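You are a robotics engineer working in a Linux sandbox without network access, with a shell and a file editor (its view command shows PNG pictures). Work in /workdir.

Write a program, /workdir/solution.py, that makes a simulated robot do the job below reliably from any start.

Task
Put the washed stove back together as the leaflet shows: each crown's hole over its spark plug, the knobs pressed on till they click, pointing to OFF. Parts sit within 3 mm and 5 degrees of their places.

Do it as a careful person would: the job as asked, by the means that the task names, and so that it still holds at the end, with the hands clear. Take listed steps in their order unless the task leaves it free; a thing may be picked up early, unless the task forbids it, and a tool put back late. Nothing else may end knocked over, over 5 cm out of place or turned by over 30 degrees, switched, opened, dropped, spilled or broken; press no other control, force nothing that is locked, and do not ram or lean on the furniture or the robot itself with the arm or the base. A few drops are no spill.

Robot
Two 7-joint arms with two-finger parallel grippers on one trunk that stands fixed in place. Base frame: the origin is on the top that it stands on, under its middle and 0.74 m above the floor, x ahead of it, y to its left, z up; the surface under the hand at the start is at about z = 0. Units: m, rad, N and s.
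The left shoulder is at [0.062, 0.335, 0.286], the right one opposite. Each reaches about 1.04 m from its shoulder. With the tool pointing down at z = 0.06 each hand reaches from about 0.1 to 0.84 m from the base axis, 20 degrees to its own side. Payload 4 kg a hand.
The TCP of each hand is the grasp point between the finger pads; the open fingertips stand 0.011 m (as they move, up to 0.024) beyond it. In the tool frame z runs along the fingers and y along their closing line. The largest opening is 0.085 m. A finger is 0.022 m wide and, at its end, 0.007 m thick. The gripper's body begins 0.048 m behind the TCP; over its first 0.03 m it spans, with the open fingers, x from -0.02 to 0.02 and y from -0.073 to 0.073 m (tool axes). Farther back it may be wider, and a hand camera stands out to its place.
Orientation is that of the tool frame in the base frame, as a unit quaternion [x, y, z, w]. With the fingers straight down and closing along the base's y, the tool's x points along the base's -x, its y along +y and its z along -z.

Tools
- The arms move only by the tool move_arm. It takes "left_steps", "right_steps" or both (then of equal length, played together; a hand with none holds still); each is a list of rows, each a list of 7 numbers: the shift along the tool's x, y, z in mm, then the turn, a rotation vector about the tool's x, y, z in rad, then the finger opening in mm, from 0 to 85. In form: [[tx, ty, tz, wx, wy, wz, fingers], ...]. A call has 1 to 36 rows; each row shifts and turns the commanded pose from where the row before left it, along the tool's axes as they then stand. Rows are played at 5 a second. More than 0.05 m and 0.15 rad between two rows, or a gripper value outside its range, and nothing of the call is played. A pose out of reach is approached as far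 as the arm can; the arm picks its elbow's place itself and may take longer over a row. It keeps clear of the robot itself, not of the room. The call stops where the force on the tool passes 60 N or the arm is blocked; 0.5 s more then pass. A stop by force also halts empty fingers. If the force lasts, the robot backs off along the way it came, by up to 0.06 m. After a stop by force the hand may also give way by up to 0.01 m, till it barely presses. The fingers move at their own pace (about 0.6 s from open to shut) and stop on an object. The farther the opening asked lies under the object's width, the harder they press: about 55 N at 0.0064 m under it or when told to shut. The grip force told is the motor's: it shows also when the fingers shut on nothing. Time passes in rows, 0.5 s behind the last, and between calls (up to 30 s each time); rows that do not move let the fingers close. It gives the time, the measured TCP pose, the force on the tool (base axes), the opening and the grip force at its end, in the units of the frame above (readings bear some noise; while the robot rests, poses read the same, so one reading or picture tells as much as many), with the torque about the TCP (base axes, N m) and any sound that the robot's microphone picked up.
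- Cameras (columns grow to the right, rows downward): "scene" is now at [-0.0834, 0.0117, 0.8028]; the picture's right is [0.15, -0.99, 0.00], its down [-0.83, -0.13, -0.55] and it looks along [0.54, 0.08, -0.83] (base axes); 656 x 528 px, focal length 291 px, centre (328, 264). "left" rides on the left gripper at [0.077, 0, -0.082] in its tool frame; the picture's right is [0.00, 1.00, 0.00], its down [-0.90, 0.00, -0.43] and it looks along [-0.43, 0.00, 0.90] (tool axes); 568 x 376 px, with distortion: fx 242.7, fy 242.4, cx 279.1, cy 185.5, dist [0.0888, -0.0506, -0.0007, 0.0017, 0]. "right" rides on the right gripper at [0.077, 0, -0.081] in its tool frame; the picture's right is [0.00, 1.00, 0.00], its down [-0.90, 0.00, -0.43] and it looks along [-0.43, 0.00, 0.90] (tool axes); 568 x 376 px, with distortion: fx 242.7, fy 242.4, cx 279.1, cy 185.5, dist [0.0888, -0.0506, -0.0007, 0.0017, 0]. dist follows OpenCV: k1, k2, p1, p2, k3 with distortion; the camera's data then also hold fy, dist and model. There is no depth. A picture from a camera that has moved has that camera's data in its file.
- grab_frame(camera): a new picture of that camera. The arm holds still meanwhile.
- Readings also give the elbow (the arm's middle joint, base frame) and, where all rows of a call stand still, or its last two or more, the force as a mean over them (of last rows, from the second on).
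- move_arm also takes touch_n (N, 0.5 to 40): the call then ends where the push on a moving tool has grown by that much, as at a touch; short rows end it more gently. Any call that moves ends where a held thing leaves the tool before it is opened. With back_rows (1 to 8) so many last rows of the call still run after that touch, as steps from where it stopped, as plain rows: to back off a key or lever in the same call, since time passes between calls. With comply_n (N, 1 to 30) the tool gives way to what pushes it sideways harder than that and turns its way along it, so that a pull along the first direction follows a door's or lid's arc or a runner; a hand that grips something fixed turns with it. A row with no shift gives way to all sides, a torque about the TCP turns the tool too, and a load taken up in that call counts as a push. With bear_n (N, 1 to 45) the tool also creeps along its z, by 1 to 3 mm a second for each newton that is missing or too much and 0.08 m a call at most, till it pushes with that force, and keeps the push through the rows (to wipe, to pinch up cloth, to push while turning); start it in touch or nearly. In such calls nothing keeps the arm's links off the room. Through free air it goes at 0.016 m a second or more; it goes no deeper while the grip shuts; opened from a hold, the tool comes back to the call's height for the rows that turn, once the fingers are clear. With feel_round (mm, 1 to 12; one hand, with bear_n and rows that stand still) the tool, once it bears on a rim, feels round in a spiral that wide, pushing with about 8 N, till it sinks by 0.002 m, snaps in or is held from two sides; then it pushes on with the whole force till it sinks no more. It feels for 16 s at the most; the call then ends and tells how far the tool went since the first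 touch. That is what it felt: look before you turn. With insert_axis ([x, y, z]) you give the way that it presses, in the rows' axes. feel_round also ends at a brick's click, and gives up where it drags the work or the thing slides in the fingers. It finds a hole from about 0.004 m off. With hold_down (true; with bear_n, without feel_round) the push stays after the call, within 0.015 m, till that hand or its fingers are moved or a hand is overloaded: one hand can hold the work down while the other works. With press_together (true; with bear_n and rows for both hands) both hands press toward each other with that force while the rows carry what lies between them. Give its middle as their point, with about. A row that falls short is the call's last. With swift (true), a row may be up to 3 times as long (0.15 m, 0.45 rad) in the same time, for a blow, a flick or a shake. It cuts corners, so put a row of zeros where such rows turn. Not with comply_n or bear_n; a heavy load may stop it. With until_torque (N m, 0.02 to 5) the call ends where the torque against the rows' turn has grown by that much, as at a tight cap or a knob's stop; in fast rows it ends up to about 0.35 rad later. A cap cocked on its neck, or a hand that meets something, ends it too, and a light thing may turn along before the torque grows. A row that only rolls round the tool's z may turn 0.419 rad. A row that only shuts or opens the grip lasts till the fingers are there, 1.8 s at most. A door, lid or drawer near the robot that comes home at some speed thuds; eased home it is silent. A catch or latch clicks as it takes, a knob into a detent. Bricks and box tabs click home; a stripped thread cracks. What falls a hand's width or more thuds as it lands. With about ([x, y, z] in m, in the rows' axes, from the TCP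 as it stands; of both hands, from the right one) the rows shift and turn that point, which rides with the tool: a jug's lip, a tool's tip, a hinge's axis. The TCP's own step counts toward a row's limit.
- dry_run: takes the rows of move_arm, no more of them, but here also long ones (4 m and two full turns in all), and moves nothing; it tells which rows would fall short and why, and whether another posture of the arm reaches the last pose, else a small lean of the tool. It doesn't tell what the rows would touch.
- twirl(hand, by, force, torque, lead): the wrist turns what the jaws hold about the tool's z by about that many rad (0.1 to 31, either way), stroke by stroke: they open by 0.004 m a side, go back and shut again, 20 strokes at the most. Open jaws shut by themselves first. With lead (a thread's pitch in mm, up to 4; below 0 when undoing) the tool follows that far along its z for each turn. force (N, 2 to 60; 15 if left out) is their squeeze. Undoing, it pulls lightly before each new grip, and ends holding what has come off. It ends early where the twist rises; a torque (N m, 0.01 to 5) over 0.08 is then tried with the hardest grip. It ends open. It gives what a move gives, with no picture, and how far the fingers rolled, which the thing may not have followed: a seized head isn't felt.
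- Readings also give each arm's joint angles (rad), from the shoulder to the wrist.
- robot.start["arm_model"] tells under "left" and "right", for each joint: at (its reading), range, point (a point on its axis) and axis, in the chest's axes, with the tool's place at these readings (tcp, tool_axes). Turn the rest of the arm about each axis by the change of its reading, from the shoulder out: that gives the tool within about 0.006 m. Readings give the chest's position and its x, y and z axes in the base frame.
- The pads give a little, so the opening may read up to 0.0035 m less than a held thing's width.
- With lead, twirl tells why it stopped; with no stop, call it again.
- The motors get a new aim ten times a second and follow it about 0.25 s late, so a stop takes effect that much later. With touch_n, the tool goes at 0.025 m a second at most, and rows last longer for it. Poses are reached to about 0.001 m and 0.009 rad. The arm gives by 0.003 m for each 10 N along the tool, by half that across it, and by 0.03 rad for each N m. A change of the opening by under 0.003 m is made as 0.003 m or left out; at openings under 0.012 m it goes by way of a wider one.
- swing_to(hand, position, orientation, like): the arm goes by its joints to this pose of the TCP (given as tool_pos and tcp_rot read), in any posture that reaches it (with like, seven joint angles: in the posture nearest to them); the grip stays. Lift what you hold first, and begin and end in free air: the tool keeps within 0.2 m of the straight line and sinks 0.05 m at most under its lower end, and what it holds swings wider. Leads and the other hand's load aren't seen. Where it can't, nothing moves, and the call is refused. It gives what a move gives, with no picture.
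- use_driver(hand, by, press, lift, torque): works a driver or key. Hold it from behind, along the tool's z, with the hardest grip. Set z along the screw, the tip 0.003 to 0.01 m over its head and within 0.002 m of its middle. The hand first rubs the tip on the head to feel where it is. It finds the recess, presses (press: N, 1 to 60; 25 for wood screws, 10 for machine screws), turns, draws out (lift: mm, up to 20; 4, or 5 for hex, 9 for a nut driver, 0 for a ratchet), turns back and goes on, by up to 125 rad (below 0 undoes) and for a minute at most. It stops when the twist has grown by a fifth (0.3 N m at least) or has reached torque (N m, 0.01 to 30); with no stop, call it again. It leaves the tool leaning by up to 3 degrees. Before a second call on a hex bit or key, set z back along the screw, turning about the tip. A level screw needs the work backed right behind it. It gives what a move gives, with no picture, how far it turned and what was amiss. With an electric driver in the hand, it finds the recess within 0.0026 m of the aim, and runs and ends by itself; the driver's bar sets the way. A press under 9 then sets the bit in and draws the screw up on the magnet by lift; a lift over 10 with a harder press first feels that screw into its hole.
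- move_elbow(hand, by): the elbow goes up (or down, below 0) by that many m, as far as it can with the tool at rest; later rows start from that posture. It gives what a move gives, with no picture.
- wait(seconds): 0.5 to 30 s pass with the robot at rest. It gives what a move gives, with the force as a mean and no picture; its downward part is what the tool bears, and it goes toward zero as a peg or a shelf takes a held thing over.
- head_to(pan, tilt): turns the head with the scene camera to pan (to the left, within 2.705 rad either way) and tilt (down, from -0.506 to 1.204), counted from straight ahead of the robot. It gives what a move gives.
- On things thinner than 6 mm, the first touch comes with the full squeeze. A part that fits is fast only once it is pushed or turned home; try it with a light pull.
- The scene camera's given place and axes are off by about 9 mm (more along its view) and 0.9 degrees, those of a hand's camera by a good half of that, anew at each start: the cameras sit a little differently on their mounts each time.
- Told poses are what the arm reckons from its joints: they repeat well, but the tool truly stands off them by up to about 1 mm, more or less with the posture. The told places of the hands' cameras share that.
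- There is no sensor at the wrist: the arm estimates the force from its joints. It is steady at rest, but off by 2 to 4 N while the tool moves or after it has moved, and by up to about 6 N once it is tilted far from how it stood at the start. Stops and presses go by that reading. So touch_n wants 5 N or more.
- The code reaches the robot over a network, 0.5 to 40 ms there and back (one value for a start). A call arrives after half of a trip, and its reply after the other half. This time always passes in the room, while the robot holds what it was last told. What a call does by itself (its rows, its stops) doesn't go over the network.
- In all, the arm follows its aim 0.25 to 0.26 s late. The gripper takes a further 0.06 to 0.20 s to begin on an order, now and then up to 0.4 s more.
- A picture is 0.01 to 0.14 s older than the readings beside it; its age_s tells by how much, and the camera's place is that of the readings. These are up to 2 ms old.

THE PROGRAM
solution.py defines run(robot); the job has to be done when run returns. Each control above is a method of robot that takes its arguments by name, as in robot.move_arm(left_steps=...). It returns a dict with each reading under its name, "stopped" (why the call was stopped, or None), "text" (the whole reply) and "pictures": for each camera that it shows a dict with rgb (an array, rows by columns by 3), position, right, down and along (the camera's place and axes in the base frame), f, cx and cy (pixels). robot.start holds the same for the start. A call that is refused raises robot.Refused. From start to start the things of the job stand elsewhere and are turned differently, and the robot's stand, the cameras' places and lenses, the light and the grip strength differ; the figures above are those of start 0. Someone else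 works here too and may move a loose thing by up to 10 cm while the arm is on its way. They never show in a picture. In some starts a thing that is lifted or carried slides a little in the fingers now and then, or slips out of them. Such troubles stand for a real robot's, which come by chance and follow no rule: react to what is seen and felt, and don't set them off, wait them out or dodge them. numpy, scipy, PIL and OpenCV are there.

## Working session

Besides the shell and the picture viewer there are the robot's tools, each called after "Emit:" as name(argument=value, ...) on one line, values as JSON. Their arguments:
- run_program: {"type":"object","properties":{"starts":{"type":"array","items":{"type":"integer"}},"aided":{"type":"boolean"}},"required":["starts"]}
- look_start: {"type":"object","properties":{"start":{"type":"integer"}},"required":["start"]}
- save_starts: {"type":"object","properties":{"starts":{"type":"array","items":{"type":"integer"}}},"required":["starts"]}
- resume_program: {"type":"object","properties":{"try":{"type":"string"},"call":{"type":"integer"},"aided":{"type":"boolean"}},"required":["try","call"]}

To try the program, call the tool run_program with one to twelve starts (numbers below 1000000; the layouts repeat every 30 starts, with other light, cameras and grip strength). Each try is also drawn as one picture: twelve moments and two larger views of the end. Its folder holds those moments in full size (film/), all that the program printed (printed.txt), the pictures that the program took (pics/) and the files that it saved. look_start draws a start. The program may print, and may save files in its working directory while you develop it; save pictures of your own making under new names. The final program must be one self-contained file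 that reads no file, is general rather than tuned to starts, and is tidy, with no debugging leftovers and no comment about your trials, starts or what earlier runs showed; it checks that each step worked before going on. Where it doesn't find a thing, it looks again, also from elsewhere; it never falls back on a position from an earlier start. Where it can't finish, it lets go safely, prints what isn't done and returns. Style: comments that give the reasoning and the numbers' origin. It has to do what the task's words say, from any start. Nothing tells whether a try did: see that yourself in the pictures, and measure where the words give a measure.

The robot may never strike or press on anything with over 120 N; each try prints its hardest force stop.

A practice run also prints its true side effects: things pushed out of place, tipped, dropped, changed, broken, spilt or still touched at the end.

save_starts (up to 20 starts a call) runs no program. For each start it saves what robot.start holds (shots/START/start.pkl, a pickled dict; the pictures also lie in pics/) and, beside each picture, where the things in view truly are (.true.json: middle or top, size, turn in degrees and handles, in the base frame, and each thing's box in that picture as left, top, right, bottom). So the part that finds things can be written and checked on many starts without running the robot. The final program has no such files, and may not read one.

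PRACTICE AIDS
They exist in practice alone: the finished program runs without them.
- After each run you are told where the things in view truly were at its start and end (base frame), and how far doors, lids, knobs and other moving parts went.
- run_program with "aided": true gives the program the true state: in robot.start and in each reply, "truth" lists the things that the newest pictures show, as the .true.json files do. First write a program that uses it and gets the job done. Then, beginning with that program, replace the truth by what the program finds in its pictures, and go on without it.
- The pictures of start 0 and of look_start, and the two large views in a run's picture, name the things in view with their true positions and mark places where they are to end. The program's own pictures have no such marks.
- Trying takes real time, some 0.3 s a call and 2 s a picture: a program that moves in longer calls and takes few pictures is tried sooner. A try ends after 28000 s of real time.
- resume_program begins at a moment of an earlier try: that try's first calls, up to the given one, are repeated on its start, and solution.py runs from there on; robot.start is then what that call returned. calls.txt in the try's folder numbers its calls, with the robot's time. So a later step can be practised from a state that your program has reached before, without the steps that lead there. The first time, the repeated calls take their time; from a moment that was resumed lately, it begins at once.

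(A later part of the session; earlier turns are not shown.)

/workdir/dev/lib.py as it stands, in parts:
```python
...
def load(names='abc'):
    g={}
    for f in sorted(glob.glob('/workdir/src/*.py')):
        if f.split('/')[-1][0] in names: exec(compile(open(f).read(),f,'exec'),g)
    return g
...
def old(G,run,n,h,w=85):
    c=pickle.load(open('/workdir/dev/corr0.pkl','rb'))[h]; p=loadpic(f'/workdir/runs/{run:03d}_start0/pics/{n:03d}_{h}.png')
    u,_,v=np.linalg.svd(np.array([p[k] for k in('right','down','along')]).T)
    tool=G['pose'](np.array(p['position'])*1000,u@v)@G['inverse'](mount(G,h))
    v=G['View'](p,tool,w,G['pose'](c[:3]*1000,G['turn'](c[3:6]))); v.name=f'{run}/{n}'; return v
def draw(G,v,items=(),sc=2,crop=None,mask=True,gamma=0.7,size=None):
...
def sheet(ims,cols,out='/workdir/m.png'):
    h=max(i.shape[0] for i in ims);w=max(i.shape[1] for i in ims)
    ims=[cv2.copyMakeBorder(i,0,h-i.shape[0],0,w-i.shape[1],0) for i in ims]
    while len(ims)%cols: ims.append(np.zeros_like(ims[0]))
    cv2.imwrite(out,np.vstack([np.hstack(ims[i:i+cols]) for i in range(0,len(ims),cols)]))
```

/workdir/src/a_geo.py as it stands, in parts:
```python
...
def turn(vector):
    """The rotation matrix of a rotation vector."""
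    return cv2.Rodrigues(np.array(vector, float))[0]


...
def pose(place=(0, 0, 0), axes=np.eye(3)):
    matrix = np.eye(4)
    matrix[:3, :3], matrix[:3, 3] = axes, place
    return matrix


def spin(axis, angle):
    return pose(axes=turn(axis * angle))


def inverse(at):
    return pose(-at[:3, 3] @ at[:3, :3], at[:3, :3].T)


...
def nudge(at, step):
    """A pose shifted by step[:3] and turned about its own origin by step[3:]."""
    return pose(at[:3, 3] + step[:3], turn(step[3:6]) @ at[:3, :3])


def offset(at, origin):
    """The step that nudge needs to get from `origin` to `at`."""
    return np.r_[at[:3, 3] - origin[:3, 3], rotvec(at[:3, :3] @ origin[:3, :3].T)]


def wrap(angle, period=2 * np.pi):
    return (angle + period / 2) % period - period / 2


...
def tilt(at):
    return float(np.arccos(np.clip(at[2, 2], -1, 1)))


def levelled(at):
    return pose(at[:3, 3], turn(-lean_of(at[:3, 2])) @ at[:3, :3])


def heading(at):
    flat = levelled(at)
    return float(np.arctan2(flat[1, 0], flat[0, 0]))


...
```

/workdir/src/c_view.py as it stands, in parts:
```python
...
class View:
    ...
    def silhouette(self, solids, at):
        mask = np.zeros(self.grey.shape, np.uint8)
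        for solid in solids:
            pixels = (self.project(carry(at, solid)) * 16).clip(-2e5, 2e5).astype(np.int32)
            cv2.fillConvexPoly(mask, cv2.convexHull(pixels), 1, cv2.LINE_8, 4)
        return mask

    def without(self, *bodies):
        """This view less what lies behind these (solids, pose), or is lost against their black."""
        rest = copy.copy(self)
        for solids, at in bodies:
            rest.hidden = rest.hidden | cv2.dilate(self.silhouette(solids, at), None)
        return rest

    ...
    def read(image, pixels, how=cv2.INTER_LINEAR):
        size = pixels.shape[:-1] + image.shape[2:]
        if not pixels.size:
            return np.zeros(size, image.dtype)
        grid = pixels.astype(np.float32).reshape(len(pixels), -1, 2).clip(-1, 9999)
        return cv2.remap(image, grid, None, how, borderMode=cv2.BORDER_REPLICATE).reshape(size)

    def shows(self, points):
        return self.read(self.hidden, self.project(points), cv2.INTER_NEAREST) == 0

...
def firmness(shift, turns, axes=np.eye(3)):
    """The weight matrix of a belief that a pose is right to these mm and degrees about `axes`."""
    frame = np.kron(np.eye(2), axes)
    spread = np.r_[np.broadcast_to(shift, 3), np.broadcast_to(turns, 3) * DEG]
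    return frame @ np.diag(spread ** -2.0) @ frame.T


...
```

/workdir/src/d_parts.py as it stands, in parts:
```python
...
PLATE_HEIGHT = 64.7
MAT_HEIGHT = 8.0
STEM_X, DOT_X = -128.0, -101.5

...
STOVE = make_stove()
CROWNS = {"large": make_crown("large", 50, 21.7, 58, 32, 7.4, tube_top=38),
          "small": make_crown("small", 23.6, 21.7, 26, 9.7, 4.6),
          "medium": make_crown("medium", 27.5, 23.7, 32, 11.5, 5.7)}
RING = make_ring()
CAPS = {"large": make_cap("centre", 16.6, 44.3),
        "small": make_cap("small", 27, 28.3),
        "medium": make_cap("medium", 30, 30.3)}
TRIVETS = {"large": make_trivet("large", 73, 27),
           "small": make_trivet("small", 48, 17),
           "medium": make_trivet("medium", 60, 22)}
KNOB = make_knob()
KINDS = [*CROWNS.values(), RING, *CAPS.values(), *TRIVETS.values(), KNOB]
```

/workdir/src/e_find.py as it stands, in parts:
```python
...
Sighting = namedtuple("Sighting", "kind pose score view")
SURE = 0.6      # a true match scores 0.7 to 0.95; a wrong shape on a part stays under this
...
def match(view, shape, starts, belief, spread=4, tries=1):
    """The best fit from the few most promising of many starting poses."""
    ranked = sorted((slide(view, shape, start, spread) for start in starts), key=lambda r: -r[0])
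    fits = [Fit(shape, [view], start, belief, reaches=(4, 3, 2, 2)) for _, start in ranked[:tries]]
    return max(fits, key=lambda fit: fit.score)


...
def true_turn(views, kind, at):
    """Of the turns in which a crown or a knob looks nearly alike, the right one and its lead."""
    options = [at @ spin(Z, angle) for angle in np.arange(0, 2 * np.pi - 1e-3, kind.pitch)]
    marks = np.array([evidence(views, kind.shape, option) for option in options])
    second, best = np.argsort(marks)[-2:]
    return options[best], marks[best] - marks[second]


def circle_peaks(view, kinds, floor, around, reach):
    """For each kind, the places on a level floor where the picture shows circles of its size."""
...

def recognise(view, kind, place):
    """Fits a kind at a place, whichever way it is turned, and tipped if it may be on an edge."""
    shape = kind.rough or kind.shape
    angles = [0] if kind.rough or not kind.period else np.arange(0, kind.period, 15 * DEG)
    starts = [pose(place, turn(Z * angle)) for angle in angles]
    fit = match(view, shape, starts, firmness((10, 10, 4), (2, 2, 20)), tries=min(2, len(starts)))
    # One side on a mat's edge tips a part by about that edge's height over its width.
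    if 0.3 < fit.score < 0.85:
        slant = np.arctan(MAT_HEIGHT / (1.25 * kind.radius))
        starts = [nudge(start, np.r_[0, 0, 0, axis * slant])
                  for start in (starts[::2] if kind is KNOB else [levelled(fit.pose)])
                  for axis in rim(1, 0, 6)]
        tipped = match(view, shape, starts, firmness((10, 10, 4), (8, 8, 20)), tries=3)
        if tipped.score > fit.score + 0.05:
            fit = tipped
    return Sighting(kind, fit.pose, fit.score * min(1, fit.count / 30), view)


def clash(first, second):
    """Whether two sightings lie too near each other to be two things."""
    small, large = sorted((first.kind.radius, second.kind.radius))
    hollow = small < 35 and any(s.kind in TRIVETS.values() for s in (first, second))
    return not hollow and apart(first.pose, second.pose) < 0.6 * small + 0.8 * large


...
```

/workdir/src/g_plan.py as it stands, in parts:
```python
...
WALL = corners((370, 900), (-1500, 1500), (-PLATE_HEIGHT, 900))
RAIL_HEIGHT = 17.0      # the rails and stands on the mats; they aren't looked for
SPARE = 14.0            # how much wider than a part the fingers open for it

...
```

```bash
cd /workdir; python3 - <<'E'
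p='/workdir/src/e_find.py'; s=open(p).read()
a=s.index('def clash(')
s=s[:a]+'''def shade(view, kind, at):
    """How bright most of a part is against the brighter things round it."""
    body = view.silhouette(kind.shape.solids, at)
    inside, around = (view.grey[(mask > 0) & (view.hidden == 0)] for mask in
                      (body, cv2.dilate(body, np.ones((15, 15), np.uint8)) - body))
    if min(len(inside), len(around)) < 10:
        return 0.0
    return float(np.median(inside) / (np.percentile(around, 75) + 1))


def doubt(view, kind, at):
    """What speaks against a sighting though its edges fit.

    A wrong size fits only at a height where nothing lies. Crowns are bare metal, and all else
    is black.
    """
    low, high = (0, RAIL_HEIGHT) if at[2, 3] < 45 else (PLATE_HEIGHT, PLATE_HEIGHT + 50)
    misplaced = max(low - 3 - at[2, 3], at[2, 3] - high - 2, 0)
    miscoloured = max((0.45 - shade(view, kind, at)) * (1 if kind.rough else -1), 0)
    return 0.03 * misplaced + min(miscoloured, 0.2)


def scan(view, kinds, floors, around, reach):
    """The parts that a view shows. Edges that a surer one explains don't count for another."""
    found = [recognise(view, kind, place)
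             for floor in floors for kind, place in circle_peaks(view, kinds, floor, around, reach)]
    kept, rest = [], view
    for sighting in sorted(found, key=lambda s: -s.score - s.kind.radius / 1000):
        if sighting.score > 0.5 and confirm(rest, sighting.kind, sighting.pose).score > 0.5:
            kept.append(sighting)
            rest = rest.without((sighting.kind.shape.solids, sighting.pose))
    return kept


def measure(kind, views, start):
    """A part's pose from close views. It is taken to lie level unless it clearly doesn't."""
    free = firmness((6, 6, 3), (8, 8, 10))
    fit = Fit(kind.rough or kind.shape, views, start, free)
    if kind.rough:
        starts = [fit.pose @ spin(Z, kind.pitch * share) for share in (0, 0.25, 0.5, 0.75)]
        fit = max((Fit(kind.shape, views, at, free, reaches=(2, 2, 2)) for at in starts),
                  key=lambda fit: fit.score)
    start = true_turn(views, kind, fit.pose)[0] if kind.pitch else fit.pose
    fit = Fit(kind.shape, views, start, free, reaches=(2, 2))
    level = Fit(kind.shape, views, levelled(fit.pose), firmness((6, 6, 3), (0.05, 0.05, 10)),
                reaches=(2, 2, 2))
    return level if tilt(fit.pose) < 2.5 * DEG or level.score > fit.score - 0.01 else fit


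def find_stove(view):
    best = None
    for _, place in circle_peaks(view, [STOVE], PLATE_HEIGHT, view.pose[:2, 3], 400):
        starts = [pose(place, turn(Z * angle * DEG)) for angle in range(-24, 25, 3)]
        fit = match(view, STOVE.shape, starts, firmness(20, 3), spread=8)
        fit = Fit(STOVE.shape, [view], fit.pose, firmness(20, 3))
        if fit.score > SURE and fit.count > 150 and (best is None or fit.score > best.score):
            best = fit
    return best


def calibrate(sights):
    """A camera's error on its mount and the stove's pose, from (view, fit) pairs of the stove.

    Seen from different sides, the stove stays in one place only with the right mount. Each view
    counts by how firmly it holds the stove, less the arm's own error of 0.3 mm and 0.06 degrees.
    """
    flat = levelled(sights[0][1].pose)
    flat[2, 3] = PLATE_HEIGHT
    slack = np.linalg.inv(firmness(0.3, 0.06))
    terms = [(view.told, inverse(view.pose) @ fit.pose,
              np.linalg.cholesky(np.linalg.inv(np.linalg.inv(fit.weight) + slack)).T)
             for view, fit in sights]
    # The mounts are off by some 6 mm and 0.6 degrees; the stove stands level on the table.
    spread = np.r_[6, 6, 6, [0.6 * DEG] * 3, 100, 100, 0.4, 0.15 * DEG, 0.15 * DEG, 1]

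    def misses(steps):
        mount, stove = nudge(np.eye(4), steps[:6]), nudge(flat, steps[6:])
        return np.concatenate([steps / spread] + [root @ offset(told @ mount @ seen, stove)
                                                  for told, seen, root in terms])

    steps = least_squares(misses, np.zeros(12), x_scale=spread).x
    return nudge(np.eye(4), steps[:6]), nudge(flat, steps[6:])


'''
s=s.replace('''        if tipped.score > fit.score + 0.05:
            fit = tipped
    return Sighting(kind, fit.pose, fit.score * min(1, fit.count / 30), view)
''','''        if tipped.score > fit.score + (0.12 if kind.rough else 0.05):
            fit = tipped
    return judged(view, kind, fit)
''')
s=s.replace('''def recognise(view''','''def judged(view, kind, fit):
    score = fit.score * min(1, fit.count / 30)
    return Sighting(kind, fit.pose, score - (doubt(view, kind, fit.pose) if score > 0.5 else 0), view)


def confirm(view, kind, at):
    """Looks for a part just where it is thought to be."""
    return judged(view, kind, Fit(kind.rough or kind.shape, [view], at, firmness(3, (2, 2, 8))))


def recognise(view''')
open(p,'w').write(s)
p='/workdir/src/g_plan.py'; s=open(p).read()
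s=s.replace("RAIL_HEIGHT = 17.0      # the rails and stands on the mats; they aren't looked for\n","")
open(p,'w').write(s)
p='/workdir/src/d_parts.py'; s=open(p).read()
s=s.replace("MAT_HEIGHT = 8.0\n","MAT_HEIGHT, RAIL_HEIGHT = 8.0, 17.0     # the mats, and the rails and stands on them\n")
open(p,'w').write(s)
E
cat > dev/t11.py <<'E'
from lib import *
G=load('abcdefg'); globals().update({k:v for k,v in G.items() if not k.startswith('__')})
ims=[]
for n,h,w,kind,xy,yaw in((6,'left',45,CROWNS['large'],(333,411),-19),(33,'right',61,CROWNS['small'],(342,-175),62),(59,'right',69,CROWNS['medium'],(374,-235),-9),(336,'right',85,CROWNS['medium'],(374,-235),-9),
   (86,'left',30,RING,(288,547),0),(112,'left',47,CAPS['large'],(512,380),0),(139,'right',68,CAPS['small'],(267,-195),0),(163,'right',74,CAPS['medium'],(261,-285),0),(188,'right',30,TRIVETS['small'],(476,-219),-64),(212,'right',30,TRIVETS['medium'],(464,-348),-29),(237,'left',30,TRIVETS['large'],(512,583),3),(313,'right',30,KNOB,(343,-404),23)):
    v=old(G,6,n,h,w); t=time.time()
    res=scan(v,KINDS,(4,14),np.array(xy),170); t1=time.time()
    print(n,f'{t1-t:.1f}',[(r.kind.name,r.pose[:3,3].round().tolist(),round(r.score,2),round(tilt(r.pose)/DEG),round(shade(v,r.kind,r.pose),2)) for r in res])
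    r=[r for r in res if r.kind is kind]
    if r:
        f=measure(kind,[v],r[0].pose); print('    ',kind.name,(f.pose[:3,3]-(*xy,0)).round(1),'yaw',round(wrap(heading(f.pose)-yaw*DEG,kind.period or 1e-9)/DEG,1),'tilt',round(tilt(f.pose)/DEG,1),round(f.score,2),f.count,kind.pitch and round(true_turn([v],kind,f.pose)[1],1),f'{time.time()-t1:.1f}s')
    ims.append(draw(G,v,[(kind.shape,f.pose)] if r else [],sc=1))
sheet(ims,3)
E
cd dev; python3 t11.py
```

```text
6 0.6 [('knob', [160.0, 368.0, 0.0], 0.87, 1, 0.13), ('ring', [287.0, 545.0, 15.0], 0.78, 0, 0.23), ('large crown', [335.0, 411.0, 9.0], 0.76, 3, 0.82)]
     large crown [ 0.5 -0.5  8.5] yaw 0.4 tilt 0.0 0.85 349 49.7 0.1s
33 0.8 [('medium cap', [250.0, -200.0, 1.0], 0.99, 0, 0.14), ('medium crown', [334.0, -295.0, 8.0], 0.75, 0, 0.7), ('small crown', [343.0, -175.0, 8.0], 0.71, 1, 0.75)]
     small crown [1.3 0.3 8.8] yaw 0.0 tilt 0.0 0.91 205 42.4 0.0s
59 0.8 [('medium cap', [262.0, -285.0, 16.0], 0.98, 0, 0.22), ('medium cap', [253.0, -179.0, 1.0], 0.95, 1, 0.21), ('small trivet', [476.0, -218.0, 9.0], 0.92, 1, 0.05), ('knob', [258.0, -398.0, 8.0], 0.9, 1, 0.09), ('knob', [344.0, -403.0, 9.0], 0.83, 0, 0.31), ('medium crown', [373.0, -238.0, 8.0], 0.72, 1, 0.63), ('medium trivet', [464.0, -347.0, 3.0], 0.66, 12, 0.05), ('centre cap', [283.0, -219.0, 15.0], 0.62, 17, 0.21)]
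     medium crown [-0.8 -2.1  8. ] yaw -89.9 tilt 0.0 0.76 185 21.1 0.0s
336 0.7 [('medium cap', [263.0, -284.0, 17.0], 0.87, 1, 0.24), ('medium crown', [376.0, -238.0, 4.0], 0.68, 0, 0.64)]
     medium crown [ 2.3 -0.8  6.4] yaw -89.9 tilt 0.0 0.85 221 38.6 0.0s
86 0.5 [('ring', [287.0, 546.0, 15.0], 0.83, 0, 0.24)]
     ring [-0.6 -0.6 15.2] yaw 0.0 tilt 0.0 0.82 104 0.0 0.0s
112 0.4 [('centre cap', [512.0, 379.0, 15.0], 0.97, 1, 0.3)]
     centre cap [-0.3 -1.  14.3] yaw -0.0 tilt 0.0 0.96 48 0.0 0.0s
139 0.5 [('medium cap', [262.0, -285.0, 16.0], 0.98, 1, 0.38), ('medium cap', [258.0, -195.0, 1.0], 0.96, 1, 0.29)]
163 0.6 [('medium cap', [262.0, -285.0, 17.0], 0.91, 1, 0.26), ('knob', [258.0, -398.0, 9.0], 0.92, 0, 0.15), ('knob', [344.0, -403.0, 8.0], 0.89, 2, 0.06)]
     medium cap [ 0.7  0.1 16.5] yaw -0.0 tilt 0.0 0.9 48 0.0 0.0s
188 1.0 [('medium trivet', [465.0, -350.0, 7.0], 0.94, 0, 0.05), ('small trivet', [476.0, -219.0, 8.0], 0.91, 0, 0.15), ('medium crown', [371.0, -236.0, 5.0], 0.82, 1, 0.56)]
     small trivet [-0.   0.3  7.6] yaw 0.7 tilt 0.0 0.91 208 0.0 0.0s
212 0.8 [('medium trivet', [464.0, -348.0, 8.0], 0.92, 0, 0.25)]
     medium trivet [0.3 0.  7.7] yaw 0.6 tilt 0.0 0.92 220 0.0 0.0s
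237 0.7 [('large trivet', [510.0, 581.0, 4.0], 0.83, 5, 0.22)]
     large trivet [-1.8 -2.1  4.3] yaw -0.1 tilt 4.8 0.83 232 0.0 0.0s
313 0.6 [('medium cap', [261.0, -285.0, 16.0], 0.97, 0, 0.25), ('knob', [343.0, -403.0, 8.0], 0.87, 1, 0.3)]
     knob [0.3 0.8 8.8] yaw 1.0 tilt 0.0 0.79 66 19.2 0.0s
```

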